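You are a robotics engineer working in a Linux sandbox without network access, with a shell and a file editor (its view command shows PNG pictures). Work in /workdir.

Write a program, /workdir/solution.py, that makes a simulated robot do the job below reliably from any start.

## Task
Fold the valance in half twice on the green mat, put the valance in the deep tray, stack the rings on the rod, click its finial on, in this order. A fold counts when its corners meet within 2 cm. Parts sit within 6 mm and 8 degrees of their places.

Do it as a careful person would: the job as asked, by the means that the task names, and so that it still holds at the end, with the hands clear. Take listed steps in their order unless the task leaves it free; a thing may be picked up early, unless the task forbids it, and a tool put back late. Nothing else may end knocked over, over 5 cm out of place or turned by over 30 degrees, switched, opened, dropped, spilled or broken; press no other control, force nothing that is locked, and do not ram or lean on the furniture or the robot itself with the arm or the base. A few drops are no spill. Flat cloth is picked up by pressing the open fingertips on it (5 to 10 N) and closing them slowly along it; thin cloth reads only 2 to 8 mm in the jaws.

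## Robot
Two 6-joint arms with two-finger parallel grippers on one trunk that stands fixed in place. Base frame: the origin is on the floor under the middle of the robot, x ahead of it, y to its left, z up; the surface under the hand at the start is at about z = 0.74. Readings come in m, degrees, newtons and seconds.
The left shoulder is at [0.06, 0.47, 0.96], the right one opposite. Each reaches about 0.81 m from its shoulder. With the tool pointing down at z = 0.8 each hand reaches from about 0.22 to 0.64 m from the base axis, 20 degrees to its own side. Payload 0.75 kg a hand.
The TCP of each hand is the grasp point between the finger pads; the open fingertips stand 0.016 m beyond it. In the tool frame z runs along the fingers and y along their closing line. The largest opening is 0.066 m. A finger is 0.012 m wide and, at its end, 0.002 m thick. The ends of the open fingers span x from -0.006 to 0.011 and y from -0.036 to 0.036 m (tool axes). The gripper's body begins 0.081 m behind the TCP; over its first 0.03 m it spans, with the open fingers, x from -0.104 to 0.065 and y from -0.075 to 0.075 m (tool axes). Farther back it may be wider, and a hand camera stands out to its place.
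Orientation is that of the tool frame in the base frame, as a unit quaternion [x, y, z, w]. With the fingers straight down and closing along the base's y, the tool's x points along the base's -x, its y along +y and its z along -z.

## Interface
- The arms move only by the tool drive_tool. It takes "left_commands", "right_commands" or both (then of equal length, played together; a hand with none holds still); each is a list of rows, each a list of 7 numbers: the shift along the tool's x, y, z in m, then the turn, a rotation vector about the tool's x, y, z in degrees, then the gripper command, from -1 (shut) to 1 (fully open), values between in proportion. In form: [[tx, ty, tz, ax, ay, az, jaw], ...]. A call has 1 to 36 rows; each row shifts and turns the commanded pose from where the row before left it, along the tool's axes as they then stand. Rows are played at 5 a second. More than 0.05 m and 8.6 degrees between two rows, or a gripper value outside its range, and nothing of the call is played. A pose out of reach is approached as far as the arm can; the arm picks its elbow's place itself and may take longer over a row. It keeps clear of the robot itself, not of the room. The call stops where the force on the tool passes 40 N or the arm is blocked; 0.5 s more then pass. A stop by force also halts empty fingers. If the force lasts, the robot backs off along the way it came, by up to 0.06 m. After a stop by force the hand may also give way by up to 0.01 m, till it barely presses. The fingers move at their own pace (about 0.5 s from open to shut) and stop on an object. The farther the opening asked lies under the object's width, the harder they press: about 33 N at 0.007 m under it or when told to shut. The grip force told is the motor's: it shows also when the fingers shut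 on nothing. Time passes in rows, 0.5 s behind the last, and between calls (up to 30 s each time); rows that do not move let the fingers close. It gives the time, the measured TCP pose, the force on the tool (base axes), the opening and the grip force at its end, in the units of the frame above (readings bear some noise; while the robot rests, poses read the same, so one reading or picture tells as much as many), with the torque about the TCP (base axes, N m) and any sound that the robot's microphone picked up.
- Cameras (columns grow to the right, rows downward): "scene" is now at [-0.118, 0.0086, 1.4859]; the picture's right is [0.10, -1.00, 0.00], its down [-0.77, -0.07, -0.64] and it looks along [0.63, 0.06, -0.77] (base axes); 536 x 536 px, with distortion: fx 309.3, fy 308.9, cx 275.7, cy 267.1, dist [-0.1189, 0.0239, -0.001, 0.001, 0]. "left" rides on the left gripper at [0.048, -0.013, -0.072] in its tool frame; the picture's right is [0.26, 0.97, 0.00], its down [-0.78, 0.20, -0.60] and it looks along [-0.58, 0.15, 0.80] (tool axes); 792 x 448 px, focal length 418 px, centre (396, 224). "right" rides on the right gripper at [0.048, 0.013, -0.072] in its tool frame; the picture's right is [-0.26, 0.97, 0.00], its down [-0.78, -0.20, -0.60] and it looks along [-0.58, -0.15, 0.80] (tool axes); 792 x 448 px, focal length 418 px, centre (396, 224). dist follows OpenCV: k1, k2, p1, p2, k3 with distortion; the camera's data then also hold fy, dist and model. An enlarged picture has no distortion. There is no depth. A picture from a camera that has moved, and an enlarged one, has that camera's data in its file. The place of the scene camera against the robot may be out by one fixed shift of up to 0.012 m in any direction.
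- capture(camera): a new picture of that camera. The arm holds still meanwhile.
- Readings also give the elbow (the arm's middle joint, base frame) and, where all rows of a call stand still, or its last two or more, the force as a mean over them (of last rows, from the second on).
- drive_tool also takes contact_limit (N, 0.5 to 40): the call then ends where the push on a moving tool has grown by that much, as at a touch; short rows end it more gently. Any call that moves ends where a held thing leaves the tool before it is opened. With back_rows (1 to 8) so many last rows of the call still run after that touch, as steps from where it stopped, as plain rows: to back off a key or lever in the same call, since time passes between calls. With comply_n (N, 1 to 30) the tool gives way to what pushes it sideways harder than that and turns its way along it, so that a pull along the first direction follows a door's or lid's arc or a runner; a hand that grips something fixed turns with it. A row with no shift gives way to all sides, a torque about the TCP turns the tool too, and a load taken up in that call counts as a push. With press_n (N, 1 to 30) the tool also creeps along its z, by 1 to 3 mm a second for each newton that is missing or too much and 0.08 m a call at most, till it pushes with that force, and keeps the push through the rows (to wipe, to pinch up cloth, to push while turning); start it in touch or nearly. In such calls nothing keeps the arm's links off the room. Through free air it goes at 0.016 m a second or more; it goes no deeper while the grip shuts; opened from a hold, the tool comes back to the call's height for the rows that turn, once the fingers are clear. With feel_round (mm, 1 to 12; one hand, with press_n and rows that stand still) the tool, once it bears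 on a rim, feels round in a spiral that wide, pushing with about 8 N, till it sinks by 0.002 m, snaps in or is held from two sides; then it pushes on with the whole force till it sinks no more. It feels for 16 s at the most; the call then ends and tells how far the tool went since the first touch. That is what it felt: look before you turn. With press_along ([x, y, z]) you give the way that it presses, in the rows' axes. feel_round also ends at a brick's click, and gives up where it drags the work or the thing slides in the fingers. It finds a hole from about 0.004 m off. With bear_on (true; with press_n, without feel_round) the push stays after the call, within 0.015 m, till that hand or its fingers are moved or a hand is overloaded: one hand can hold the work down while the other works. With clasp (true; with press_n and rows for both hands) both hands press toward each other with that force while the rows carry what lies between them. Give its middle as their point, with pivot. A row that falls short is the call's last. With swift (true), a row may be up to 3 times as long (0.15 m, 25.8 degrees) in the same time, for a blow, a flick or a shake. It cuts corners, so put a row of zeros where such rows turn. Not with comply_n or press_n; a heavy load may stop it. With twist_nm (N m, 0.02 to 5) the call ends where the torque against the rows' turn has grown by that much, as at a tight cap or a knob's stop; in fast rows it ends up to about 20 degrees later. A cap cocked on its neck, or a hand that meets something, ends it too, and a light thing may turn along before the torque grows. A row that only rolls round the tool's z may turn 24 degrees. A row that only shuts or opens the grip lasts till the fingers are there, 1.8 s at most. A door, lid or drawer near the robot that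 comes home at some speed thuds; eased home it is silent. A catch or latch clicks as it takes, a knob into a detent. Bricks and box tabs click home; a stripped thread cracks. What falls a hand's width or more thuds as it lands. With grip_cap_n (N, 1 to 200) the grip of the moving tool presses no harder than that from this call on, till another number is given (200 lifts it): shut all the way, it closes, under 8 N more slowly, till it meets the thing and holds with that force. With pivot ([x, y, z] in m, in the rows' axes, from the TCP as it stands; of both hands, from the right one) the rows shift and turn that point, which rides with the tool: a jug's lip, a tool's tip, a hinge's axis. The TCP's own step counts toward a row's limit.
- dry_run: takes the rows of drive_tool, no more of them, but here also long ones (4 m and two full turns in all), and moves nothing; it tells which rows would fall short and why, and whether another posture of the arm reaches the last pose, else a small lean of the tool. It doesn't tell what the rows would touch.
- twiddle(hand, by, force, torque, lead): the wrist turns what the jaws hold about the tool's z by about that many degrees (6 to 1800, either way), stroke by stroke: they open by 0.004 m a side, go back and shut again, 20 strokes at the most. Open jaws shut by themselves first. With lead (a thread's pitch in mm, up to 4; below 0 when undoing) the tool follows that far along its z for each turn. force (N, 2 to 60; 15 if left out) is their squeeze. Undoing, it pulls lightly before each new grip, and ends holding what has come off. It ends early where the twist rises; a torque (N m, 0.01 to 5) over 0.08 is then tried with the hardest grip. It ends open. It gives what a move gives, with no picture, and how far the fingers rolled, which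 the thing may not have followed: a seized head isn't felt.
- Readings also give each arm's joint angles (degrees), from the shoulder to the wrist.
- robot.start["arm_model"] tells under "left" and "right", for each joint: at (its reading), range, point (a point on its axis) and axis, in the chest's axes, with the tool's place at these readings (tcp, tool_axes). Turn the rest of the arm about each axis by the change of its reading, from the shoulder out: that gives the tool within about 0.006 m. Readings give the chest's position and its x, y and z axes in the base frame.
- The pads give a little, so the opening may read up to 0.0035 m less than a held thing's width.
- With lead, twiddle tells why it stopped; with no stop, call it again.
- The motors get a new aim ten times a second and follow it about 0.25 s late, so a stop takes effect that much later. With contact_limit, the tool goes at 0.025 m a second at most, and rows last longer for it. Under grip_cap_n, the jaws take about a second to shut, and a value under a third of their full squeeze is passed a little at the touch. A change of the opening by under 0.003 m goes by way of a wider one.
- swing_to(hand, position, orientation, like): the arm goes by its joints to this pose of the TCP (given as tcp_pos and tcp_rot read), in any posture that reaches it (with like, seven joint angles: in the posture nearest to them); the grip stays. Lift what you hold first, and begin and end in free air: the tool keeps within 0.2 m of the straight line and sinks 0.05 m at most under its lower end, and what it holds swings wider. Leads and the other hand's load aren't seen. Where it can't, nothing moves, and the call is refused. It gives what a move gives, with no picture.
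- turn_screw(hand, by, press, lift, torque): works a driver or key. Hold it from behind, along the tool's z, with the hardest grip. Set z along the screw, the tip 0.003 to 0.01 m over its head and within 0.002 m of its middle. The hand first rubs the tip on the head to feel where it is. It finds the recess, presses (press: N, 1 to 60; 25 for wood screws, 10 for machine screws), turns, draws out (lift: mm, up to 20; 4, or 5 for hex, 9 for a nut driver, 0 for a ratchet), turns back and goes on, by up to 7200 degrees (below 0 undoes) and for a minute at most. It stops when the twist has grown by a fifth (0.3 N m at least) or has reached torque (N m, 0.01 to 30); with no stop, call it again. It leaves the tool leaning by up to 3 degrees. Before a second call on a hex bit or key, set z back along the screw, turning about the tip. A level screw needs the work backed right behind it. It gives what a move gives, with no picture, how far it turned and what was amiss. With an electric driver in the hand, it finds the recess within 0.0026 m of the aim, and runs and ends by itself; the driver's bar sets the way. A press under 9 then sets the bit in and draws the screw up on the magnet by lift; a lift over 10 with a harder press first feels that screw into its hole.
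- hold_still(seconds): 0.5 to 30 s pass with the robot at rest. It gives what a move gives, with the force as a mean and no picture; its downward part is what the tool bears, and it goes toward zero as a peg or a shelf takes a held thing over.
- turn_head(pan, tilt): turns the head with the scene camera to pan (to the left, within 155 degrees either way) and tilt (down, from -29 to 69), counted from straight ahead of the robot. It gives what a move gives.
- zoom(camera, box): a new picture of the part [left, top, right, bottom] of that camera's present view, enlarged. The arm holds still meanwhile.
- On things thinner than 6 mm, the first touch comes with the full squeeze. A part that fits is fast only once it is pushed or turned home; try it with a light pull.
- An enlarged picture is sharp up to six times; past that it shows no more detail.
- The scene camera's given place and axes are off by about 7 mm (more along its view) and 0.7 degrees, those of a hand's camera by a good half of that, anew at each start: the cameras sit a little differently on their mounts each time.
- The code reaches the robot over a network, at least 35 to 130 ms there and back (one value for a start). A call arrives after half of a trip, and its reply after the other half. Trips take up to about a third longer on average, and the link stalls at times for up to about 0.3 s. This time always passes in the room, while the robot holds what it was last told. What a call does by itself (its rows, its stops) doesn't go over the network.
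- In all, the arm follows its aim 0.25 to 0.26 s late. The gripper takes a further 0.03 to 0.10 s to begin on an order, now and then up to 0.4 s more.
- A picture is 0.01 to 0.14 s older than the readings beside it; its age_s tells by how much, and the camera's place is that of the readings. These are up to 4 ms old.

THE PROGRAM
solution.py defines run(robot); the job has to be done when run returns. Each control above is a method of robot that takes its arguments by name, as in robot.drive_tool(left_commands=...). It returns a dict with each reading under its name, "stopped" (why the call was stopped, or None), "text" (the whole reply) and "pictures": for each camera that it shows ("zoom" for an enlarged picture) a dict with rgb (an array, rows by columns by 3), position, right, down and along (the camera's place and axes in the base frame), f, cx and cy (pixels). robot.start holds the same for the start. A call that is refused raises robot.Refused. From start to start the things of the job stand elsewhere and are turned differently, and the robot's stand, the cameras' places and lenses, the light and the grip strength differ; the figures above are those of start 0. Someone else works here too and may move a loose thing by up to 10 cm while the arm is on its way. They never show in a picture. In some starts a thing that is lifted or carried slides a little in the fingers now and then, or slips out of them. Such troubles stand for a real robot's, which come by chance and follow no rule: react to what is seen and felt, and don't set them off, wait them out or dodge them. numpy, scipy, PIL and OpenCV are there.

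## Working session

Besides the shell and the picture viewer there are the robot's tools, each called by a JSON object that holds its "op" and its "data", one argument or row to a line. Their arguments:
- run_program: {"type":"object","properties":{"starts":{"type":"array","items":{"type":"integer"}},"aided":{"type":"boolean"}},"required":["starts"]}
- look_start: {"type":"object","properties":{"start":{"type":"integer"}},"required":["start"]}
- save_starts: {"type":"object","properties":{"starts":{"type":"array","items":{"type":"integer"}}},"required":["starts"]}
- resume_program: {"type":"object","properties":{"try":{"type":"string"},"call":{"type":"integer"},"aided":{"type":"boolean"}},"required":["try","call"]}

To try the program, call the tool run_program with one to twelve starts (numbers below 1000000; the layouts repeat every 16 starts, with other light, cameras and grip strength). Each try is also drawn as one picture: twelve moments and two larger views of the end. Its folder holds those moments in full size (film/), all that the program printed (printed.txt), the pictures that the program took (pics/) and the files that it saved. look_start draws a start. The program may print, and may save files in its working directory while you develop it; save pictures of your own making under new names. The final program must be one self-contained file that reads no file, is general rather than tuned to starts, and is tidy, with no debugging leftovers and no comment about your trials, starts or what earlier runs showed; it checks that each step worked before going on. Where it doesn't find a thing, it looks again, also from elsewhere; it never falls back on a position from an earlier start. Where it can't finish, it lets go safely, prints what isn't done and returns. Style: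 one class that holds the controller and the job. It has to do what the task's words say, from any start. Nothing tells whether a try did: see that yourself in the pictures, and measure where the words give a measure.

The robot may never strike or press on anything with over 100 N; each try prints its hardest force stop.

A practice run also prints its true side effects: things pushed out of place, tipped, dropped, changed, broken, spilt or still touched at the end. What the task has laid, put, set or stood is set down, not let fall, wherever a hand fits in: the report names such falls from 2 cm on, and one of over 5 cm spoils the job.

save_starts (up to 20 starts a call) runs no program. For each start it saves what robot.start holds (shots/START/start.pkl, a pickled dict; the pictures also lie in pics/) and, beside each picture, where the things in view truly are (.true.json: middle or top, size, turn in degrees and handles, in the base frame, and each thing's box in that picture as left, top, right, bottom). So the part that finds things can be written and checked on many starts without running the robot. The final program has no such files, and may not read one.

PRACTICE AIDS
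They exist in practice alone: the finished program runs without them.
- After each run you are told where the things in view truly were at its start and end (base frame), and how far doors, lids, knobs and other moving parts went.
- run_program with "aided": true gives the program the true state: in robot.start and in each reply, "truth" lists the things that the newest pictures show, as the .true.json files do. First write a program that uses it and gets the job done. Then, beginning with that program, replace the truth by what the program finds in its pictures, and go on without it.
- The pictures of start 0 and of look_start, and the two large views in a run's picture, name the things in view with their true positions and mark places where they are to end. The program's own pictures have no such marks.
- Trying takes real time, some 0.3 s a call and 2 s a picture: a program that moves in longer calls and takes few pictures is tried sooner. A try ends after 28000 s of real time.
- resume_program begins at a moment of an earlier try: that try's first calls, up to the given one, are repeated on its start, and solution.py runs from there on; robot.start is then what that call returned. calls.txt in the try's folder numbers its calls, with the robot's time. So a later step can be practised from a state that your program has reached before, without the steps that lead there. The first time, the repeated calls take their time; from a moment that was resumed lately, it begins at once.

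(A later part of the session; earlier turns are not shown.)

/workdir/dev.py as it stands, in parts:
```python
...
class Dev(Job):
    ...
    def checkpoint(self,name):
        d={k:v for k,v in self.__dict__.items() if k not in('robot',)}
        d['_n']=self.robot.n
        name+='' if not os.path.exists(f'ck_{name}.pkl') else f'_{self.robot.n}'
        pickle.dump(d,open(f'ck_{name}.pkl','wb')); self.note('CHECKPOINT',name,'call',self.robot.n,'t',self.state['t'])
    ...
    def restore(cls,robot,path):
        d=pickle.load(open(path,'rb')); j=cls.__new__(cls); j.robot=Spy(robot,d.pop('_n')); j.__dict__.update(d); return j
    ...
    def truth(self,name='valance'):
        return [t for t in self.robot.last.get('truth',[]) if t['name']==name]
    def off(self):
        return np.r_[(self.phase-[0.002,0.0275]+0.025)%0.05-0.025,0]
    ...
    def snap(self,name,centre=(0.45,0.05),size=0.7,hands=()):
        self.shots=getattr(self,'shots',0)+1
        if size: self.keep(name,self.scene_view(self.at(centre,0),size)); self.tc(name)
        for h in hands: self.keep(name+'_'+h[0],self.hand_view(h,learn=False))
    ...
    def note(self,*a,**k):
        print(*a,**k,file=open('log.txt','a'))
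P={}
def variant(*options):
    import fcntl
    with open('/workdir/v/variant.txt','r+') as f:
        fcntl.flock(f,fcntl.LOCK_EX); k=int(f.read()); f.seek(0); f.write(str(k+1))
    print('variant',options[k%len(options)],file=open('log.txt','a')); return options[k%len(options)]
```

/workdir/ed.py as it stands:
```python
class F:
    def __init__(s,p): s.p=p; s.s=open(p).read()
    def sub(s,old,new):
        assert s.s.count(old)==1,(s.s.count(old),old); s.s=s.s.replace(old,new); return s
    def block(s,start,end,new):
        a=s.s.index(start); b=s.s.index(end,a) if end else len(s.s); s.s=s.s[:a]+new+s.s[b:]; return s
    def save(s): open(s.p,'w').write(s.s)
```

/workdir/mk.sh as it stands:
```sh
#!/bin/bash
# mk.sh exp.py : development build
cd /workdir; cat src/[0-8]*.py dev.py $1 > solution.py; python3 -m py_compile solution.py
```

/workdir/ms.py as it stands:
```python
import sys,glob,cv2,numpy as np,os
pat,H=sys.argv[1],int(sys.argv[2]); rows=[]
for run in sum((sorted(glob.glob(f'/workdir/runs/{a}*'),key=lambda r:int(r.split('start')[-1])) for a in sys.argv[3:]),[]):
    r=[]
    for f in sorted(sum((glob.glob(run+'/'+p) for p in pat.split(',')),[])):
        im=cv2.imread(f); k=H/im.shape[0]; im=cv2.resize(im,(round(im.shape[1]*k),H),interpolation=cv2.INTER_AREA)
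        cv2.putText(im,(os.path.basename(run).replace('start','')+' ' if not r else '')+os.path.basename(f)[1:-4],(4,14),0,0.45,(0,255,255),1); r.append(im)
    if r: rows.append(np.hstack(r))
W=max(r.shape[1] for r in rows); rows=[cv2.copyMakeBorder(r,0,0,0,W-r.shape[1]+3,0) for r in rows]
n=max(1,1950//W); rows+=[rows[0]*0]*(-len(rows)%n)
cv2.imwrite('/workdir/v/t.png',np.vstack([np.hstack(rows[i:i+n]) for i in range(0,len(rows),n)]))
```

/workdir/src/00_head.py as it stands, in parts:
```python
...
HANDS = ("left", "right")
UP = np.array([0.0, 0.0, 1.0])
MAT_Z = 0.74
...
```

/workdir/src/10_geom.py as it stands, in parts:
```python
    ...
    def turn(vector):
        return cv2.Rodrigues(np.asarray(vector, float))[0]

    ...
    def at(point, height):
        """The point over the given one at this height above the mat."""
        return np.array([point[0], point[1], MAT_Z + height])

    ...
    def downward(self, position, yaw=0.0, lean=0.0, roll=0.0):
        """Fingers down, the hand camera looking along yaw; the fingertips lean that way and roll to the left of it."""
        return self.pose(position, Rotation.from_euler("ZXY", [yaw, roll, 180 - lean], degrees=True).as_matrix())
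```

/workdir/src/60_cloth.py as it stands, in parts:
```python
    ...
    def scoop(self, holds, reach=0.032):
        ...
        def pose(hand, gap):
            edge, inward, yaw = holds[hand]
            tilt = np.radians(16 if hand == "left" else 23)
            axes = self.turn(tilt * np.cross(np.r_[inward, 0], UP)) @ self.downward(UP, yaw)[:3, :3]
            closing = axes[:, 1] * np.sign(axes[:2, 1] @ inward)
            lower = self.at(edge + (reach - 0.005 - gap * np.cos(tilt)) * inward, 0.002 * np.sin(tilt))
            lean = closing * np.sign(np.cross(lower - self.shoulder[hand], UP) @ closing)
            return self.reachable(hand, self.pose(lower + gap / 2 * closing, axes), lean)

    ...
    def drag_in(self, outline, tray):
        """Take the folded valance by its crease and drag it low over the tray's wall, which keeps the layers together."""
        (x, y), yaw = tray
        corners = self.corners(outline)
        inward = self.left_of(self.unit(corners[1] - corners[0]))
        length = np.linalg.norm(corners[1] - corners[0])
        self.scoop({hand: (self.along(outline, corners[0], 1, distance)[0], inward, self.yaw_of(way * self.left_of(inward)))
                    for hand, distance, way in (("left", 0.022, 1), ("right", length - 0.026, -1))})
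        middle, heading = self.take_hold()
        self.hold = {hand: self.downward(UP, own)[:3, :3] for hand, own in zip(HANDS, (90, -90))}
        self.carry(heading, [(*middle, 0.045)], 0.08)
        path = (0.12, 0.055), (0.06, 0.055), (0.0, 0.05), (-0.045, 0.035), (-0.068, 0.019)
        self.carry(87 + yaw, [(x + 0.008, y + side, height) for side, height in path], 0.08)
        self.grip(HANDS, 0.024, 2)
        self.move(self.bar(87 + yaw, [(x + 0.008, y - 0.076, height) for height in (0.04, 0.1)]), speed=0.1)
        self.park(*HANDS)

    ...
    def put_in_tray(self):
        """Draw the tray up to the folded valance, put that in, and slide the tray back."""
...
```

{"op": "resume_program", "data": {
  "try": "099_start427",
  "call": 23,
  "aided": true
}}

```text
start 427: the program ran to its end; ended at 53 s after 21 calls; force stops 0; side effects: none; picture: runs/100_start427/film.png
truly, at the start (base frame, m): valance middle [0.434, 0.011, 0.746], its own corners [[0.379, -0.011, 0.742], [0.331, -0.235, 0.745], [0.425, 0.037, 0.754], [0.553, 0.255, 0.742]], 60% lying open; green mat top [0.612, 0.019, 0.74], turned -90.0 degrees; order tray top [0.428, -0.372, 0.745], turned -94.0 degrees; curtain ring rod middle [0.569, 0.324, 0.785], turned 2.0 degrees; curtain ring middle [0.308, 0.503, 0.745], turned 86.0 degrees; curtain ring middle [0.259, 0.285, 0.75], turned -83.0 degrees; curtain ring middle [0.252, 0.367, 0.75], turned 97.0 degrees; curtain ring middle [0.482, 0.349, 0.745], turned 53.0 degrees; curtain ring middle [0.546, 0.498, 0.745], turned -42.0 degrees; ball finial middle [0.325, 0.295, 0.76], turned -115.0 degrees; curtain ring tray middle [0.324, 0.329, 0.744], turned -83.0 degrees
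truly, at the end (base frame, m): valance middle [0.513, 0.028, 0.741], its own corners [[0.265, -0.138, 0.741], [0.736, -0.135, 0.744], [0.682, 0.195, 0.744], [0.291, 0.212, 0.744]], 92% lying open; green mat top [0.612, 0.019, 0.74], turned -90.0 degrees; order tray top [0.428, -0.372, 0.745], turned -94.0 degrees; curtain ring rod middle [0.569, 0.324, 0.785], turned 2.0 degrees; curtain ring middle [0.308, 0.503, 0.745], turned 86.0 degrees; curtain ring middle [0.259, 0.285, 0.75], turned -83.0 degrees; curtain ring middle [0.252, 0.367, 0.75], turned 97.0 degrees; curtain ring middle [0.482, 0.349, 0.745], turned 53.0 degrees; curtain ring middle [0.546, 0.498, 0.745], turned -42.0 degrees; ball finial middle [0.325, 0.295, 0.76], turned -115.0 degrees; curtain ring tray middle [0.324, 0.329, 0.744], turned -83.0 degrees; deep tray middle [0.428, -0.372, 0.755], turned -94.0 degrees; bobbin case middle [0.35, -0.62, 0.747], turned -90.0 degrees; hem guide middle [0.275, -0.664, 0.748], turned -90.0 degrees; bobbin cover middle [0.445, -0.625, 0.758], turned -90.0 degrees; wound bobbin middle [0.35, -0.69, 0.746], turned -90.0 degrees
```

```bash
cd /workdir; cut -c1-200 runs/100*/log.txt | grep -v ^corners; python3 ms.py 's*_p_*.png,s*_c.png,s*_c_r.png' 300 100
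```

```text
TRUTH open [[379, -3, 2], [331, -227, 5], [425, 45, 14], [553, 263, 2]] top 0.766 open 0.6 gaps [229, 253, 68, 318, 288, 538]
pinched #29 t=29 [('l', [453.0, 11.0, 3.0], 1.5, 2.4, 8.3), ('r', [354.0, -194.0, 1.0], 6.5, 2.4, 8.3)]
carried #33 t=32 [('l', [468.0, 147.0, 252.0], 0.5, 2.4, 8.8), ('r', [333.0, -76.0, 249.0], -0.8, 2.4, 8.4)]
before #33 t=32 [('l', [468.0, 147.0, 252.0], 0.5, 2.4, 8.8), ('r', [333.0, -76.0, 249.0], -0.8, 2.4, 8.4)]
TRUTH c [[381, -5, 61], [331, -100, 233], [476, 182, 249], [542, 262, 2]] top 1.01 open 0.32 gaps [203, 268, 282, 317, 317, 478]
c #36 t=34 [('l', [375.0, 169.0, 308.0], 0.4, 2.4, 8.0), ('r', [375.0, -103.0, 305.0], -1.1, 2.4, 8.2)]
[2.5, -2.3, 0.4] [-1.9, -2.0, -1.1]
c #37 t=35 [('l', [350.0, 172.0, 366.0], -1.4, 2.4, 8.0), ('r', [351.0, -102.0, 364.0], -0.7, 2.4, 8.0)]
[0.1, 0.4, -1.4] [0.2, 0.9, -0.7]
c #38 t=36 [('l', [325.0, 171.0, 423.0], -2.2, 2.4, 7.8), ('r', [325.0, -102.0, 419.0], -0.5, 2.4, 8.2)]
[-2.8, 2.8, -2.2] [-0.4, 0.6, -0.5]
carried #39 t=37 [('l', [301.0, 173.0, 478.0], 1.8, 2.4, 7.9), ('r', [301.0, -104.0, 477.0], 0.4, 2.4, 7.9)]
carried #40 t=40 [('l', [214.0, 177.0, 499.0], 0.7, 2.4, 8.0), ('r', [213.0, -108.0, 501.0], -0.6, 2.4, 8.3)]
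carried #41 t=46 [('l', [698.0, 173.0, 36.0], 1.7, 2.4, 8.3), ('r', [696.0, -106.0, 34.0], 1.3, 2.4, 8.4)]
```

```bash
cd /workdir; cat > t10.py <<'EOF'
import glob,re,ast,sys,numpy as np
R={}
for run in sum((sorted(glob.glob(f'/workdir/runs/{a}*')) for a in sys.argv[2:]),[]):
    for l in open(run+'/log.txt'):
        m=re.match(r'TRUTH (\w+) (\[\[.*\]\]) top',l)
        if m: k,c=m[1],np.array(ast.literal_eval(m[2]),float)
        if l.startswith('top 2'):
            v=[np.array(x.split(),float) for x in re.findall(r'\[([^\]]*)\]',l)]
            d=lambda a,b:np.linalg.norm(c[a]-c[b])
            abc=max(d(0,1),d(0,2),d(1,2)); dd=max(d(3,0),d(3,1),d(3,2))
            R.setdefault(k,[]).append((v[3][0]-dd,v[3][1]-abc))
            if k==sys.argv[1]: print(run[-3:],'est D,near,left',v[0].round(),v[1].round(),v[2].round(),'loose %.0f/%.0f notch %.0f/%.0f'%(v[3][0],dd,v[3][1],abc),'touch',v[3][2],l.split()[-2][0],'| true',(c[1:]-c[0])[:,:2].astype(int).tolist())
for k in R: print(k,np.median(R[k],0),np.std(R[k],0))
EOF
python3 t10.py in 099
```

```text
424 est D,near,left [18.  0.] [ 1. 15.] [ 5. -1.] loose 24/23 notch 16/10 touch 6.0 F | true [[10, 2], [2, 8], [17, 6]]
424 est D,near,left [13.  1.] [ 1. -1.] [ 0. -1.] loose 14/18 notch 1/14 touch 6.0 F | true [[9, 3], [-5, 2], [10, 0]]
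425 est D,near,left [20.  5.] [-0. 24.] [12. -1.] loose 28/22 notch 28/17 touch 6.0 F | true [[9, 7], [9, 14], [18, 7]]
425 est D,near,left [15.  9.] [ 2. 12.] [12. -1.] loose 15/15 notch 17/17 touch 6.0 T | true [[9, 7], [9, 14], [12, 2]]
425 est D,near,left [11. 13.] [ 2. 12.] [14. -1.] loose 15/16 notch 18/17 touch 7.0 T | true [[9, 7], [9, 14], [9, -1]]
425 est D,near,left [15. 10.] [ 1. 13.] [13. -1.] loose 15/16 notch 19/18 touch 8.0 T | true [[9, 7], [10, 15], [13, 4]]
425 est D,near,left [10. 14.] [ 1. 12.] [12. -1.] loose 16/17 notch 17/17 touch 8.0 T | true [[9, 7], [9, 14], [8, -2]]
425 est D,near,left [ 8. 16.] [ 2. 10.] [12. -1.] loose 17/19 notch 15/16 touch 8.0 F | true [[9, 7], [8, 13], [6, -5]]
425 est D,near,left [ 8. 15.] [ 2. 11.] [11. -1.] loose 16/18 notch 16/16 touch 6.5 F | true [[9, 7], [8, 13], [7, -4]]
426 est D,near,left [16.  1.] [3. 6.] [11. -1.] loose 15/17 notch 11/12 touch 6.0 F | true [[8, 2], [7, 9], [14, 8]]
426 est D,near,left [13.  3.] [3. 6.] [11. -1.] loose 12/14 notch 11/12 touch 6.0 F | true [[8, 2], [7, 9], [12, 5]]
428 est D,near,left [18. -0.] [1. 8.] [ 6. -1.] loose 20/21 notch 10/12 touch 6.0 F | true [[11, 3], [4, 10], [16, 7]]
428 est D,near,left [10.  6.] [1. 8.] [ 8. -1.] loose 11/11 notch 11/12 touch 6.0 T | true [[11, 3], [4, 10], [7, 2]]
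429 est D,near,left [18. 14.] [ 1. 12.] [16. -1.] loose 18/19 notch 20/20 touch 6.0 T | true [[10, 3], [13, 14], [17, -2]]
429 est D,near,left [11. 19.] [ 1. 11.] [15. -1.] loose 21/20 notch 18/18 touch 6.0 F | true [[9, 2], [12, 13], [11, -7]]
429 est D,near,left [14. 10.] [ 1. 11.] [15. -1.] loose 15/15 notch 18/18 touch 6.0 T | true [[8, 3], [12, 13], [13, 2]]
429 est D,near,left [12. 14.] [ 1. 11.] [15. -1.] loose 16/15 notch 18/17 touch 7.0 T | true [[8, 3], [12, 12], [11, -2]]
429 est D,near,left [19.  8.] [ 1. 13.] [16. -1.] loose 19/20 notch 20/21 touch 8.0 T | true [[10, 5], [14, 15], [17, 6]]
429 est D,near,left [11. 14.] [ 1. 12.] [14. -1.] loose 16/16 notch 18/18 touch 8.0 T | true [[8, 3], [12, 13], [10, -2]]
429 est D,near,left [ 8. 15.] [1. 8.] [12. -1.] loose 17/16 notch 14/15 touch 8.0 F | true [[7, 1], [10, 10], [7, -5]]
430 est D,near,left [ 9. 16.] [ 2. 12.] [13. -1.] loose 18/19 notch 17/14 touch 6.0 F | true [[8, 3], [9, 10], [7, -8]]
430 est D,near,left [10. 13.] [ 1. 19.] [13. -1.] loose 15/16 notch 23/18 touch 6.0 T | true [[8, 4], [11, 14], [8, -1]]
430 est D,near,left [ 2. 16.] [2. 6.] [10. -1.] loose 19/18 notch 11/10 touch 6.0 F | true [[7, 2], [6, 7], [1, -10]]
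430 est D,near,left [ 5. 16.] [2. 9.] [12. -1.] loose 18/18 notch 13/14 touch 4.5 F | true [[7, 4], [8, 11], [3, -6]]
430 est D,near,left [ 7. 16.] [ 1. 15.] [13. -1.] loose 18/17 notch 20/19 touch 4.5 T | true [[8, 4], [11, 15], [6, -1]]
430 est D,near,left [ 4. 17.] [2. 9.] [12. -1.] loose 20/19 notch 13/13 touch 4.5 F | true [[7, 3], [8, 10], [2, -8]]
430 est D,near,left [ 7. 17.] [-1. 18.] [12. -1.] loose 18/19 notch 22/21 touch 4.5 T | true [[9, 6], [13, 17], [7, 0]]
430 est D,near,left [ 5. 18.] [ 2. 11.] [11. -1.] loose 20/21 notch 15/15 touch 4.5 F | true [[7, 4], [9, 12], [3, -7]]
431 est D,near,left [14.  4.] [ 1. 13.] [10. -1.] loose 17/17 notch 17/18 touch 6.0 F | true [[9, 7], [8, 16], [12, 10]]
431 est D,near,left [10.  8.] [ 1. 14.] [11. -1.] loose 12/14 notch 18/17 touch 6.0 T | true [[8, 7], [8, 15], [8, 8]]
431 est D,near,left [6. 9.] [ 2. 11.] [ 9. -1.] loose 11/11 notch 14/14 touch 6.0 T | true [[6, 5], [5, 13], [5, 3]]
432 est D,near,left [21.  6.] [ 2. 11.] [14. -1.] loose 21/21 notch 17/15 touch 6.0 F | true [[4, 2], [9, 12], [18, 6]]
432 est D,near,left [15.  7.] [ 2. 10.] [14. -1.] loose 14/14 notch 16/16 touch 6.0 T | true [[4, 1], [9, 12], [12, 3]]
432 est D,near,left [14. 11.] [ 2. 17.] [14. -1.] loose 15/13 notch 22/15 touch 4.5 T | true [[4, 1], [9, 11], [11, 0]]
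432 est D,near,left [ 9. 15.] [ 2. 13.] [12. -1.] loose 17/16 notch 17/11 touch 4.5 T | true [[3, -1], [7, 8], [7, -8]]
432 est D,near,left [ 6. 15.] [ 2. 11.] [10. -1.] loose 17/17 notch 15/9 touch 4.5 F | true [[2, -2], [6, 6], [5, -11]]
432 est D,near,left [11. 15.] [ 2. 16.] [15. -1.] loose 17/19 notch 22/16 touch 4.5 T | true [[5, 1], [10, 12], [8, -6]]
432 est D,near,left [ 6. 16.] [2. 8.] [11. -1.] loose 18/18 notch 13/9 touch 4.5 F | true [[2, -2], [6, 6], [4, -12]]
432 est D,near,left [10. 17.] [ 2. 18.] [16. -1.] loose 19/18 notch 24/17 touch 4.5 T | true [[6, 4], [11, 13], [9, -5]]
433 est D,near,left [15. 10.] [2. 6.] [16. -1.] loose 15/17 notch 16/14 touch 6.0 T | true [[9, 0], [12, 7], [14, -5]]
433 est D,near,left [13. 10.] [1. 6.] [15. -1.] loose 14/16 notch 16/15 touch 4.5 T | true [[9, 0], [12, 8], [12, -6]]
433 est D,near,left [11. 12.] [1. 5.] [14. -1.] loose 14/16 notch 14/14 touch 4.5 T | true [[9, -1], [12, 7], [11, -8]]
434 est D,near,left [18.  4.] [1. 6.] [12. -1.] loose 18/19 notch 13/13 touch 6.0 F | true [[8, 1], [8, 9], [16, 3]]
434 est D,near,left [13.  5.] [2. 6.] [11. -1.] loose 13/14 notch 12/13 touch 6.0 F | true [[7, 1], [8, 9], [11, 2]]
435 est D,near,left [15. 14.] [1. 5.] [-0.  5.] loose 18/19 notch 1/14 touch 6.0 F | true [[8, -1], [13, 6], [13, -11]]
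435 est D,near,left [12. 13.] [1. 5.] [15. -1.] loose 15/16 notch 15/15 touch 6.0 T | true [[7, -1], [13, 6], [11, -9]]
435 est D,near,left [11. 13.] [1. 5.] [1. 3.] loose 15/17 notch 2/13 touch 6.0 F | true [[6, -1], [12, 5], [9, -11]]
f2 [0.37105279 1.87870955] [5.4763828  6.83541542]
in [-0.47973384  0.28846547] [1.54747653 4.35800051]
```

```bash
cd /workdir; grep -h 'CHECKPOINT dressed2' runs/099_start4{25,29,30,32,35}/log.txt; cat > e63.py <<'EOF'
class T(Dev):
    def rel(self,l):
        self.state=self.robot.hold_still(seconds=0.5) if False else self.state
        c=(np.array(self.truth()[0]['own_corners'])+self.off()-[0,0,MAT_Z])*1000
        lean=[round(np.degrees(np.arcsin(self.goal[h][1,2]))) for h in HANDS]
        self.note('REL',l,'lean',lean,c[0].round(),np.c_[(c[1:]-c[0])[:,:2]].round().astype(int).tolist())
    def carry(self,*a,**k):
        super().carry(*a,**k); self.rel('carry')
    def drag_in(self,outline,tray):
        self._o=(outline,tray); self.checkpoint('slid'); self.rel('before'); super().drag_in(outline,tray); self.snap('end',tray[0],0.4,); raise SystemExit
def run(robot):
    j=T.restore(robot,f'/workdir/runs/099_start{variant(429,425,430,432)}/ck_dressed2.pkl')
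    try: j.put_in_tray()
    except SystemExit: j.rel('end')
EOF
./mk.sh e63.py; echo -n 0 > v/variant.txt
```

```text
CHECKPOINT dressed2 call 107 t 187.8
CHECKPOINT dressed2 call 86 t 155.8
CHECKPOINT dressed2 call 99 t 169.1
CHECKPOINT dressed2 call 117 t 185.0
CHECKPOINT dressed2 call 110 t 188.9
```

{"op": "resume_program", "data": {
  "try": "099_start429",
  "call": 86,
  "aided": true
}}

```text
start 429: the program ran to its end; ended at 204 s after 24 calls; force stops 0; side effects: none; picture: runs/101_start429/film.png
truly, at the start (base frame, m): valance middle [0.433, 0.112, 0.746], its own corners [[0.379, 0.089, 0.742], [0.331, -0.134, 0.745], [0.425, 0.138, 0.754], [0.553, 0.355, 0.742]], 60% lying open; green mat top [0.612, 0.119, 0.74], turned -90.0 degrees; order tray top [0.385, -0.279, 0.745], turned -94.0 degrees; curtain ring rod middle [0.517, 0.483, 0.785], turned -1.0 degrees; curtain ring middle [0.392, 0.601, 0.745], turned 141.0 degrees; curtain ring middle [0.273, 0.375, 0.75], turned -85.0 degrees; curtain ring middle [0.422, 0.373, 0.75], turned 163.0 degrees; curtain ring middle [0.622, 0.488, 0.745], turned -118.0 degrees; curtain ring middle [0.531, 0.392, 0.745], turned -131.0 degrees; ball finial middle [0.282, 0.553, 0.755], turned -98.0 degrees; curtain ring tray middle [0.34, 0.416, 0.744], turned -85.0 degrees; deep tray middle [0.385, -0.279, 0.755], turned -94.0 degrees
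truly, at the end (base frame, m): valance middle [0.405, -0.148, 0.749], its own corners [[0.282, -0.066, 0.746], [0.292, -0.065, 0.749], [0.292, -0.057, 0.751], [0.294, -0.073, 0.753]], 26% lying open; green mat top [0.612, 0.119, 0.74], turned -90.0 degrees; order tray top [0.397, -0.144, 0.745], turned -90.0 degrees; curtain ring rod middle [0.517, 0.483, 0.785], turned -1.0 degrees; curtain ring middle [0.392, 0.601, 0.745], turned 141.0 degrees; curtain ring middle [0.273, 0.375, 0.75], turned -85.0 degrees; curtain ring middle [0.422, 0.373, 0.75], turned 163.0 degrees; curtain ring middle [0.622, 0.488, 0.745], turned -118.0 degrees; curtain ring middle [0.531, 0.392, 0.745], turned -131.0 degrees; ball finial middle [0.282, 0.553, 0.755], turned -98.0 degrees; curtain ring tray middle [0.34, 0.416, 0.744], turned -85.0 degrees; hem guide middle [0.275, -0.564, 0.748], turned -90.0 degrees; bobbin case middle [0.35, -0.52, 0.747], turned -90.0 degrees; wound bobbin middle [0.35, -0.59, 0.746], turned -90.0 degrees; bobbin cover middle [0.445, -0.525, 0.758], turned -90.0 degrees; guide thumb nut middle [0.27, -0.655, 0.745], turned -90.0 degrees
```

{"op": "resume_program", "data": {
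  "try": "099_start425",
  "call": 107,
  "aided": true
}}

```text
start 425: the program ran to its end; ended at 236 s after 24 calls; force stops 0; side effects: none; picture: runs/102_start425/film.png
truly, at the start (base frame, m): valance middle [0.434, 0.011, 0.746], its own corners [[0.379, -0.011, 0.742], [0.331, -0.235, 0.745], [0.425, 0.037, 0.754], [0.553, 0.255, 0.742]], 60% lying open; green mat top [0.612, 0.019, 0.74], turned -90.0 degrees; order tray top [0.433, -0.38, 0.745], turned -98.0 degrees; curtain ring rod middle [0.514, 0.314, 0.785], turned -89.0 degrees; curtain ring middle [0.412, 0.452, 0.745], turned -120.0 degrees; curtain ring middle [0.328, 0.283, 0.75], turned 123.0 degrees; curtain ring middle [0.358, 0.569, 0.745], turned 171.0 degrees; curtain ring middle [0.52, 0.408, 0.745], turned -6.0 degrees; curtain ring middle [0.613, 0.26, 0.745], turned -108.0 degrees; ball finial middle [0.257, 0.308, 0.76], turned -91.0 degrees; curtain ring tray middle [0.341, 0.322, 0.744], turned -94.0 degrees; deep tray middle [0.433, -0.38, 0.755], turned -98.0 degrees
truly, at the end (base frame, m): valance middle [0.398, -0.145, 0.749], its own corners [[0.272, -0.076, 0.746], [0.281, -0.068, 0.749], [0.281, -0.06, 0.749], [0.289, -0.068, 0.756]], 26% lying open; green mat top [0.612, 0.019, 0.74], turned -90.0 degrees; order tray top [0.389, -0.142, 0.745], turned -90.0 degrees; curtain ring rod middle [0.514, 0.314, 0.785], turned -89.0 degrees; curtain ring middle [0.412, 0.452, 0.745], turned -120.0 degrees; curtain ring middle [0.328, 0.283, 0.75], turned 123.0 degrees; curtain ring middle [0.358, 0.569, 0.745], turned 171.0 degrees; curtain ring middle [0.52, 0.408, 0.745], turned -6.0 degrees; curtain ring middle [0.613, 0.26, 0.745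], turned -108.0 degrees; ball finial middle [0.257, 0.308, 0.76], turned -91.0 degrees; curtain ring tray middle [0.341, 0.322, 0.744], turned -94.0 degrees; bobbin case middle [0.35, -0.62, 0.747], turned -90.0 degrees; hem guide middle [0.275, -0.664, 0.748], turned -90.0 degrees; bobbin cover middle [0.445, -0.625, 0.758], turned -90.0 degrees; wound bobbin middle [0.35, -0.69, 0.746], turned -90.0 degrees; thread guide post middle [0.51, -0.62, 0.766], turned -90.0 degrees
```

```bash
cd /workdir; cut -c1-200 runs/10[12]*/log.txt | grep -E '^(REL|CHECK|scoop|var)'; python3 ms.py 's*_cloth.png,s*_end.png' 400 101 102
```

```text
variant 429
CHECKPOINT slid call 96 t 172.0
REL before lean [0, 0] [263. 179.   1.] [[8, 4], [4, 9], [8, 2]]
scooped #102 t=187 [('l', [289.0, 26.0, 9.0], 0.6, 4.8, 14.2), ('r', [485.0, 40.0, 12.0], 0.4, 4.3, 13.6)]
REL carry lean [0, 17] [260. 163.   1.] [[8, 3], [6, 8], [8, -8]]
REL carry lean [-47, 0] [283. -69.   6.] [[10, 1], [10, 8], [12, -8]]
REL end lean [0, 0] [283. -69.   6.] [[10, 1], [10, 9], [12, -7]]
variant 425
CHECKPOINT slid call 117 t 204.8
REL before lean [0, 0] [268. 178.   1.] [[9, 9], [7, 14], [10, 7]]
scooped #123 t=219 [('l', [287.0, 30.0, 10.0], 2.9, 5.6, 9.2), ('r', [483.0, 38.0, 11.0], 0.6, 3.8, 12.9)]
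REL carry lean [0, 17] [260. 155.   1.] [[8, 9], [5, 13], [11, 4]]
REL carry lean [-48, 0] [280. -81.   6.] [[9, 8], [9, 15], [17, 8]]
REL end lean [0, 0] [280. -81.   6.] [[9, 8], [9, 16], [17, 8]]
```

```bash
cd /workdir; python3 - <<'EOF'
from ed import F
f=F('src/60_cloth.py')
f.sub("""            lower = self.at(edge + (reach - 0.005 - gap * np.cos(tilt)) * inward, 0.002 * np.sin(tilt))""",
"""            draw = P['draw'][hand] * (reach + 0.002 - gap) / (reach - 0.004)
            lower = self.at(edge + (reach - 0.005 - draw - gap * np.cos(tilt)) * inward, 0.002 * np.sin(tilt))""")
f.sub("""(("left", 0.022, 1),""","""(("left", P['end'], 1),""")
f.sub("""self.hold = {hand: self.downward(UP, own)[:3, :3] for hand, own in zip(HANDS, (90, -90))}
        self.carry(heading, [(*middle, 0.045)], 0.08)
""","""self.hold = {hand: self.downward(UP, own)[:3, :3] for hand, own in zip(HANDS, (90, -90))}
        self.carry(heading, [(*middle, 0.045)], 0.08)
        self.hold['right'] = self.turn((0, np.radians(P['lead']), 0)) @ self.hold['right']
""")
f.save()
EOF
sed -i "s/^P={.*/P={'draw':{'left':0,'right':0},'end':0.022,'lead':0}/" dev.py
cat > e64.py <<'EOF'
class T(Dev):
    def rel(self,l):
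        c=(np.array(self.truth()[0]['own_corners'])+self.off()-[0,0,MAT_Z])*1000
        lean=[round(np.degrees(np.arcsin(self.goal[h][1,2]))) for h in HANDS]
        self.note('REL',l,'lean',lean,c[0].round(),np.c_[(c[1:]-c[0])[:,:2]].round().astype(int).tolist())
    def carry(self,*a,**k):
        super().carry(*a,**k); self.rel('carry')
V=[{'lead':30},{'draw':{'left':0.005,'right':0}},{'end':0.036}]
def run(robot):
    s,v=variant(*[(s,v) for v in V for s in('101_start429','102_start425')]); P.update(v)
    j=T.restore(robot,f'/workdir/runs/{s}/ck_slid.pkl')
    j.drag_in(*j._o); j.snap('end',j._o[1][0],0.4); j.rel('end')
EOF
./mk.sh e64.py; echo -n 0 > v/variant.txt
```

```text
(no output)
```

{"op": "resume_program", "data": {
  "try": "101_start429",
  "call": 96,
  "aided": true
}}

```text
start 429: the program ran to its end; ended at 202 s after 14 calls; force stops 0; side effects: none; picture: runs/103_start429/film.png
truly, at the start (base frame, m): valance middle [0.433, 0.112, 0.746], its own corners [[0.379, 0.089, 0.742], [0.331, -0.134, 0.745], [0.425, 0.138, 0.754], [0.553, 0.355, 0.742]], 60% lying open; green mat top [0.612, 0.119, 0.74], turned -90.0 degrees; order tray top [0.385, -0.279, 0.745], turned -94.0 degrees; curtain ring rod middle [0.517, 0.483, 0.785], turned -1.0 degrees; curtain ring middle [0.392, 0.601, 0.745], turned 141.0 degrees; curtain ring middle [0.273, 0.375, 0.75], turned -85.0 degrees; curtain ring middle [0.422, 0.373, 0.75], turned 163.0 degrees; curtain ring middle [0.622, 0.488, 0.745], turned -118.0 degrees; curtain ring middle [0.531, 0.392, 0.745], turned -131.0 degrees; ball finial middle [0.282, 0.553, 0.755], turned -98.0 degrees; curtain ring tray middle [0.34, 0.416, 0.744], turned -85.0 degrees; deep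 tray middle [0.385, -0.279, 0.755], turned -94.0 degrees
truly, at the end (base frame, m): valance middle [0.403, -0.146, 0.749], its own corners [[0.284, -0.067, 0.746], [0.293, -0.063, 0.748], [0.289, -0.056, 0.751], [0.289, -0.07, 0.753]], 26% lying open; green mat top [0.612, 0.119, 0.74], turned -90.0 degrees; order tray top [0.397, -0.144, 0.745], turned -90.0 degrees; curtain ring rod middle [0.517, 0.483, 0.785], turned -1.0 degrees; curtain ring middle [0.392, 0.601, 0.745], turned 141.0 degrees; curtain ring middle [0.273, 0.375, 0.75], turned -85.0 degrees; curtain ring middle [0.422, 0.373, 0.75], turned 163.0 degrees; curtain ring middle [0.622, 0.488, 0.745], turned -118.0 degrees; curtain ring middle [0.531, 0.392, 0.745], turned -131.0 degrees; ball finial middle [0.282, 0.553, 0.755], turned -98.0 degrees; curtain ring tray middle [0.34, 0.416, 0.744], turned -85.0 degrees; hem guide middle [0.275, -0.564, 0.748], turned -90.0 degrees; bobbin case middle [0.35, -0.52, 0.747], turned -90.0 degrees; wound bobbin middle [0.35, -0.59, 0.746], turned -90.0 degrees; bobbin cover middle [0.445, -0.525, 0.758], turned -90.0 degrees; guide thumb nut middle [0.27, -0.655, 0.745], turned -90.0 degrees
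```

{"op": "resume_program", "data": {
  "try": "102_start425",
  "call": 117,
  "aided": true
}}

```text
start 425: the program ran to its end; ended at 240 s after 14 calls; force stops 0; side effects: none; picture: runs/104_start425/film.png
truly, at the start (base frame, m): valance middle [0.434, 0.011, 0.746], its own corners [[0.379, -0.011, 0.742], [0.331, -0.235, 0.745], [0.425, 0.037, 0.754], [0.553, 0.255, 0.742]], 60% lying open; green mat top [0.612, 0.019, 0.74], turned -90.0 degrees; order tray top [0.433, -0.38, 0.745], turned -98.0 degrees; curtain ring rod middle [0.514, 0.314, 0.785], turned -89.0 degrees; curtain ring middle [0.412, 0.452, 0.745], turned -120.0 degrees; curtain ring middle [0.328, 0.283, 0.75], turned 123.0 degrees; curtain ring middle [0.358, 0.569, 0.745], turned 171.0 degrees; curtain ring middle [0.52, 0.408, 0.745], turned -6.0 degrees; curtain ring middle [0.613, 0.26, 0.745], turned -108.0 degrees; ball finial middle [0.257, 0.308, 0.76], turned -91.0 degrees; curtain ring tray middle [0.341, 0.322, 0.744], turned -94.0 degrees; deep tray middle [0.433, -0.38, 0.755], turned -98.0 degrees
truly, at the end (base frame, m): valance middle [0.4, -0.149, 0.749], its own corners [[0.277, -0.073, 0.746], [0.288, -0.065, 0.749], [0.289, -0.058, 0.749], [0.297, -0.065, 0.756]], 26% lying open; green mat top [0.612, 0.019, 0.74], turned -90.0 degrees; order tray top [0.389, -0.142, 0.745], turned -90.0 degrees; curtain ring rod middle [0.514, 0.314, 0.785], turned -89.0 degrees; curtain ring middle [0.412, 0.452, 0.745], turned -120.0 degrees; curtain ring middle [0.328, 0.283, 0.75], turned 123.0 degrees; curtain ring middle [0.358, 0.569, 0.745], turned 171.0 degrees; curtain ring middle [0.52, 0.408, 0.745], turned -6.0 degrees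; curtain ring middle [0.613, 0.26, 0.745], turned -108.0 degrees; ball finial middle [0.257, 0.308, 0.76], turned -91.0 degrees; curtain ring tray middle [0.341, 0.322, 0.744], turned -94.0 degrees; bobbin case middle [0.35, -0.62, 0.747], turned -90.0 degrees; hem guide middle [0.275, -0.664, 0.748], turned -90.0 degrees; bobbin cover middle [0.445, -0.625, 0.758], turned -90.0 degrees; wound bobbin middle [0.35, -0.69, 0.746], turned -90.0 degrees; thread guide post middle [0.51, -0.62, 0.766], turned -90.0 degrees
```

{"op": "resume_program", "data": {
  "try": "101_start429",
  "call": 96,
  "aided": true
}}

```text
start 429: the program ran to its end; ended at 202 s after 14 calls; force stops 0; side effects: none; picture: runs/105_start429/film.png
truly, at the start (base frame, m): valance middle [0.433, 0.112, 0.746], its own corners [[0.379, 0.089, 0.742], [0.331, -0.134, 0.745], [0.425, 0.138, 0.754], [0.553, 0.355, 0.742]], 60% lying open; green mat top [0.612, 0.119, 0.74], turned -90.0 degrees; order tray top [0.385, -0.279, 0.745], turned -94.0 degrees; curtain ring rod middle [0.517, 0.483, 0.785], turned -1.0 degrees; curtain ring middle [0.392, 0.601, 0.745], turned 141.0 degrees; curtain ring middle [0.273, 0.375, 0.75], turned -85.0 degrees; curtain ring middle [0.422, 0.373, 0.75], turned 163.0 degrees; curtain ring middle [0.622, 0.488, 0.745], turned -118.0 degrees; curtain ring middle [0.531, 0.392, 0.745], turned -131.0 degrees; ball finial middle [0.282, 0.553, 0.755], turned -98.0 degrees; curtain ring tray middle [0.34, 0.416, 0.744], turned -85.0 degrees; deep tray middle [0.385, -0.279, 0.755], turned -94.0 degrees
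truly, at the end (base frame, m): valance middle [0.404, -0.149, 0.749], its own corners [[0.279, -0.07, 0.746], [0.288, -0.07, 0.751], [0.292, -0.062, 0.751], [0.293, -0.076, 0.754]], 27% lying open; green mat top [0.612, 0.119, 0.74], turned -90.0 degrees; order tray top [0.397, -0.144, 0.745], turned -90.0 degrees; curtain ring rod middle [0.517, 0.483, 0.785], turned -1.0 degrees; curtain ring middle [0.392, 0.601, 0.745], turned 141.0 degrees; curtain ring middle [0.273, 0.375, 0.75], turned -85.0 degrees; curtain ring middle [0.422, 0.373, 0.75], turned 163.0 degrees; curtain ring middle [0.622, 0.488, 0.745], turned -118.0 degrees; curtain ring middle [0.531, 0.392, 0.745], turned -131.0 degrees; ball finial middle [0.282, 0.553, 0.755], turned -98.0 degrees; curtain ring tray middle [0.34, 0.416, 0.744], turned -85.0 degrees; hem guide middle [0.275, -0.564, 0.748], turned -90.0 degrees; bobbin case middle [0.35, -0.52, 0.747], turned -90.0 degrees; wound bobbin middle [0.35, -0.59, 0.746], turned -90.0 degrees; bobbin cover middle [0.445, -0.525, 0.758], turned -90.0 degrees; guide thumb nut middle [0.27, -0.655, 0.745], turned -90.0 degrees
```

{"op": "resume_program", "data": {
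  "try": "102_start425",
  "call": 117,
  "aided": true
}}

```text
start 425: the program ran to its end; ended at 234 s after 14 calls; force stops 0; side effects: none; picture: runs/106_start425/film.png
truly, at the start (base frame, m): valance middle [0.434, 0.011, 0.746], its own corners [[0.379, -0.011, 0.742], [0.331, -0.235, 0.745], [0.425, 0.037, 0.754], [0.553, 0.255, 0.742]], 60% lying open; green mat top [0.612, 0.019, 0.74], turned -90.0 degrees; order tray top [0.433, -0.38, 0.745], turned -98.0 degrees; curtain ring rod middle [0.514, 0.314, 0.785], turned -89.0 degrees; curtain ring middle [0.412, 0.452, 0.745], turned -120.0 degrees; curtain ring middle [0.328, 0.283, 0.75], turned 123.0 degrees; curtain ring middle [0.358, 0.569, 0.745], turned 171.0 degrees; curtain ring middle [0.52, 0.408, 0.745], turned -6.0 degrees; curtain ring middle [0.613, 0.26, 0.745], turned -108.0 degrees; ball finial middle [0.257, 0.308, 0.76], turned -91.0 degrees; curtain ring tray middle [0.341, 0.322, 0.744], turned -94.0 degrees; deep tray middle [0.433, -0.38, 0.755], turned -98.0 degrees
truly, at the end (base frame, m): valance middle [0.398, -0.146, 0.749], its own corners [[0.271, -0.077, 0.746], [0.281, -0.068, 0.749], [0.284, -0.059, 0.748], [0.291, -0.07, 0.755]], 26% lying open; green mat top [0.612, 0.019, 0.74], turned -90.0 degrees; order tray top [0.389, -0.142, 0.745], turned -90.0 degrees; curtain ring rod middle [0.514, 0.314, 0.785], turned -89.0 degrees; curtain ring middle [0.412, 0.452, 0.745], turned -120.0 degrees; curtain ring middle [0.328, 0.283, 0.75], turned 123.0 degrees; curtain ring middle [0.358, 0.569, 0.745], turned 171.0 degrees; curtain ring middle [0.52, 0.408, 0.745], turned -6.0 degrees; curtain ring middle [0.613, 0.26, 0.745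], turned -108.0 degrees; ball finial middle [0.257, 0.308, 0.76], turned -91.0 degrees; curtain ring tray middle [0.341, 0.322, 0.744], turned -94.0 degrees; bobbin case middle [0.35, -0.62, 0.747], turned -90.0 degrees; hem guide middle [0.275, -0.664, 0.748], turned -90.0 degrees; bobbin cover middle [0.445, -0.625, 0.758], turned -90.0 degrees; wound bobbin middle [0.35, -0.69, 0.746], turned -90.0 degrees; thread guide post middle [0.51, -0.62, 0.766], turned -90.0 degrees
```

{"op": "resume_program", "data": {
  "try": "101_start429",
  "call": 96,
  "aided": true
}}

```text
start 429: the program ran to its end; ended at 203 s after 11 calls; force stops 0; side effects: none; picture: runs/107_start429/film.png
truly, at the start (base frame, m): valance middle [0.433, 0.112, 0.746], its own corners [[0.379, 0.089, 0.742], [0.331, -0.134, 0.745], [0.425, 0.138, 0.754], [0.553, 0.355, 0.742]], 60% lying open; green mat top [0.612, 0.119, 0.74], turned -90.0 degrees; order tray top [0.385, -0.279, 0.745], turned -94.0 degrees; curtain ring rod middle [0.517, 0.483, 0.785], turned -1.0 degrees; curtain ring middle [0.392, 0.601, 0.745], turned 141.0 degrees; curtain ring middle [0.273, 0.375, 0.75], turned -85.0 degrees; curtain ring middle [0.422, 0.373, 0.75], turned 163.0 degrees; curtain ring middle [0.622, 0.488, 0.745], turned -118.0 degrees; curtain ring middle [0.531, 0.392, 0.745], turned -131.0 degrees; ball finial middle [0.282, 0.553, 0.755], turned -98.0 degrees; curtain ring tray middle [0.34, 0.416, 0.744], turned -85.0 degrees; deep tray middle [0.385, -0.279, 0.755], turned -94.0 degrees
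truly, at the end (base frame, m): valance middle [0.393, -0.142, 0.749], its own corners [[0.27, -0.065, 0.746], [0.279, -0.063, 0.749], [0.279, -0.055, 0.75], [0.279, -0.071, 0.753]], 26% lying open; green mat top [0.612, 0.119, 0.74], turned -90.0 degrees; order tray top [0.397, -0.144, 0.745], turned -90.0 degrees; curtain ring rod middle [0.517, 0.483, 0.785], turned -1.0 degrees; curtain ring middle [0.392, 0.601, 0.745], turned 141.0 degrees; curtain ring middle [0.273, 0.375, 0.75], turned -85.0 degrees; curtain ring middle [0.422, 0.373, 0.75], turned 163.0 degrees; curtain ring middle [0.622, 0.488, 0.745], turned -118.0 degrees; curtain ring middle [0.531, 0.392, 0.745], turned -131.0 degrees; ball finial middle [0.282, 0.553, 0.755], turned -98.0 degrees; curtain ring tray middle [0.34, 0.416, 0.744], turned -85.0 degrees; hem guide middle [0.275, -0.564, 0.748], turned -90.0 degrees; bobbin case middle [0.35, -0.52, 0.747], turned -90.0 degrees; wound bobbin middle [0.35, -0.59, 0.746], turned -90.0 degrees; bobbin cover middle [0.445, -0.525, 0.758], turned -90.0 degrees; guide thumb nut middle [0.27, -0.655, 0.745], turned -90.0 degrees
```

{"op": "resume_program", "data": {
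  "try": "102_start425",
  "call": 117,
  "aided": true
}}

```text
start 425: the program ran to its end; ended at 240 s after 14 calls; force stops 0; side effects: none; picture: runs/108_start425/film.png
truly, at the start (base frame, m): valance middle [0.434, 0.011, 0.746], its own corners [[0.379, -0.011, 0.742], [0.331, -0.235, 0.745], [0.425, 0.037, 0.754], [0.553, 0.255, 0.742]], 60% lying open; green mat top [0.612, 0.019, 0.74], turned -90.0 degrees; order tray top [0.433, -0.38, 0.745], turned -98.0 degrees; curtain ring rod middle [0.514, 0.314, 0.785], turned -89.0 degrees; curtain ring middle [0.412, 0.452, 0.745], turned -120.0 degrees; curtain ring middle [0.328, 0.283, 0.75], turned 123.0 degrees; curtain ring middle [0.358, 0.569, 0.745], turned 171.0 degrees; curtain ring middle [0.52, 0.408, 0.745], turned -6.0 degrees; curtain ring middle [0.613, 0.26, 0.745], turned -108.0 degrees; ball finial middle [0.257, 0.308, 0.76], turned -91.0 degrees; curtain ring tray middle [0.341, 0.322, 0.744], turned -94.0 degrees; deep tray middle [0.433, -0.38, 0.755], turned -98.0 degrees
truly, at the end (base frame, m): valance middle [0.389, -0.153, 0.749], its own corners [[0.261, -0.087, 0.746], [0.269, -0.083, 0.749], [0.268, -0.074, 0.749], [0.278, -0.077, 0.758]], 26% lying open; green mat top [0.612, 0.019, 0.74], turned -90.0 degrees; order tray top [0.389, -0.142, 0.745], turned -90.0 degrees; curtain ring rod middle [0.514, 0.314, 0.785], turned -89.0 degrees; curtain ring middle [0.412, 0.452, 0.745], turned -120.0 degrees; curtain ring middle [0.328, 0.283, 0.75], turned 123.0 degrees; curtain ring middle [0.358, 0.569, 0.745], turned 171.0 degrees; curtain ring middle [0.52, 0.408, 0.745], turned -6.0 degrees; curtain ring middle [0.613, 0.26, 0.745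], turned -108.0 degrees; ball finial middle [0.257, 0.308, 0.76], turned -91.0 degrees; curtain ring tray middle [0.341, 0.322, 0.744], turned -94.0 degrees; bobbin case middle [0.35, -0.62, 0.747], turned -90.0 degrees; hem guide middle [0.275, -0.664, 0.748], turned -90.0 degrees; bobbin cover middle [0.445, -0.625, 0.758], turned -90.0 degrees; wound bobbin middle [0.35, -0.69, 0.746], turned -90.0 degrees; thread guide post middle [0.51, -0.62, 0.766], turned -90.0 degrees
```

```bash
cd /workdir; cut -c1-150 runs/10[3-8]*/log.txt | grep -E '^(REL|scoop|var|STOP)' | sed 's/#.* t=[0-9]* //'
```

```text
variant ('101_start429', {'lead': 30})
STOP l n=7 at [287.1  27.5   5.1] err [ 0.1 -2.9  3.8] [-0.8 -0.3 -0.3] F [-0.4, 1.5, 1.0] gap 6.5 2.9  stopped in row 7 (right hand): the 
STOP r n=7 at [485.3  36.1   5.4] err [ 2.  -0.6  3.4] [0.2 0.2 0.2] F [-1.2, -2.1, 0.3] gap 6.1 1.2  stopped in row 7 (right hand): the he
scooped [('l', [289.0, 23.0, 10.0], 0.5, 5.3, 12.1), ('r', [488.0, 39.0, 11.0], 0.9, 3.7, 13.6)]
REL carry lean [0, 17] [260. 164.   1.] [[8, 3], [3, 8], [4, -8]]
REL carry lean [-47, -30] [285. -70.   6.] [[9, 4], [5, 11], [5, -5]]
REL end lean [0, 0] [285. -70.   6.] [[9, 4], [5, 11], [5, -3]]
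variant ('102_start425', {'lead': 30})
STOP l n=7 at [287.7  30.8  11.9] err [ 2.5 -2.7 10.5] [-0.6 -0.4  0.1] F [-1.0, 2.9, 1.3] gap 4.9 12.8  stopped in row 7 (right hand): the
STOP r n=7 at [482.1  33.6   6.4] err [ 2.  -1.2  4.4] [-0.1 -0.   0. ] F [-0.3, -1.5, 0.8] gap 7.0 0.8  stopped in row 7 (right hand): the
scooped [('l', [288.0, 27.0, 10.0], 6.4, 5.6, 10.2), ('r', [486.0, 39.0, 11.0], 2.6, 4.2, 12.1)]
REL carry lean [0, 17] [262. 159.   1.] [[8, 9], [5, 13], [12, 4]]
REL carry lean [-48, -30] [285. -78.   6.] [[11, 7], [11, 14], [19, 7]]
REL end lean [0, 0] [285. -78.   6.] [[11, 8], [12, 15], [20, 8]]
variant ('101_start429', {'draw': {'left': 0.005, 'right': 0}})
STOP l n=7 at [288.7  23.9   5.4] err [ 1.6 -1.5  4. ] [-0.3 -0.5  0.1] F [0.3, -0.4, 2.9] gap 5.4 8.6  stopped in row 7 (left hand): the h
STOP r n=7 at [484.4  35.2   4.3] err [ 1.1 -1.5  2.4] [0.1 0.7 0.1] F [-1.2, -1.9, -0.4] gap 11.1 0.4  stopped in row 7 (left hand): the h
scooped [('l', [289.0, 23.0, 6.0], 1.5, 4.3, 13.2), ('r', [487.0, 39.0, 8.0], 2.1, 5.4, 13.6)]
REL carry lean [0, 17] [261. 160.   1.] [[8, 2], [8, 7], [10, -11]]
REL carry lean [-47, 0] [280. -70.   6.] [[10, -1], [14, 7], [14, -9]]
REL end lean [0, 0] [280. -73.   6.] [[9, 0], [13, 8], [14, -6]]
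variant ('102_start425', {'draw': {'left': 0.005, 'right': 0}})
STOP l n=7 at [287.9  25.7   7.4] err [ 2.7 -2.8  6. ] [-1.  -0.4  0.1] F [0.2, -1.4, 2.7] gap 7.0 8.4  stopped in row 7 (right hand): the 
STOP r n=7 at [483.4  35.1   4.6] err [3.2 0.3 2.7] [ 0.3 -0.6 -0.3] F [1.8, 0.9, 0.1] gap 11.2 0.0  stopped in row 7 (right hand): the hel
STOP l n=2 at [289.1  24.6   9.1] err [ 3.8 -3.8  7.7] [-1.1 -0.7  0.3] F [0.4, -1.2, 0.8] gap 9.1 0.5  stopped in row 2 (right hand): the 
STOP r n=2 at [483.7  36.7   9.3] err [3.5 2.  7.4] [ 0.7 -0.6 -0.2] F [1.2, 0.8, 1.1] gap 6.3 2.1  stopped in row 2 (right hand): the held
scooped [('l', [290.0, 25.0, 9.0], 4.3, 5.9, 10.4), ('r', [484.0, 39.0, 13.0], 2.2, 4.2, 12.8)]
REL carry lean [0, 17] [259. 151.   1.] [[8, 10], [6, 14], [13, 1]]
REL carry lean [-48, 0] [280. -82.   6.] [[9, 8], [12, 17], [19, 7]]
REL end lean [0, 0] [279. -82.   6.] [[10, 9], [13, 18], [20, 7]]
variant ('101_start429', {'end': 0.036})
scooped [('l', [302.0, 31.0, 4.0], 0.2, 4.1, 14.2), ('r', [485.0, 37.0, 4.0], -0.3, 4.3, 13.5)]
REL carry lean [0, 17] [260. 175.   1.] [[7, 3], [6, 8], [8, -8]]
REL carry lean [-48, 0] [271. -68.   6.] [[9, 1], [9, 9], [9, -8]]
REL end lean [0, 0] [271. -68.   6.] [[9, 2], [9, 10], [9, -6]]
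variant ('102_start425', {'end': 0.036})
STOP l n=7 at [303.1  31.1   8.5] err [ 3.9 -1.4  7.1] [-0.9 -0.3 -0. ] F [0.5, -0.6, 1.2] gap 6.3 2.8  stopped in row 7 (left hand): the h
STOP r n=7 at [485.4  36.7   8.9] err [5.3 1.9 6.9] [ 0.9 -0.7 -0.4] F [0.5, 1.2, 4.1] gap 4.2 17.4  stopped in row 7 (left hand): the held
scooped [('l', [302.0, 26.0, 13.0], 0.7, 4.6, 14.0), ('r', [484.0, 35.0, 9.0], 2.3, 5.3, 12.8)]
REL carry lean [0, 17] [260. 155.   1.] [[6, 5], [4, 10], [11, 3]]
REL carry lean [-49, 0] [270. -92.   6.] [[7, 4], [6, 12], [15, 9]]
REL end lean [0, 0] [269. -92.   6.] [[8, 4], [7, 13], [17, 10]]
```

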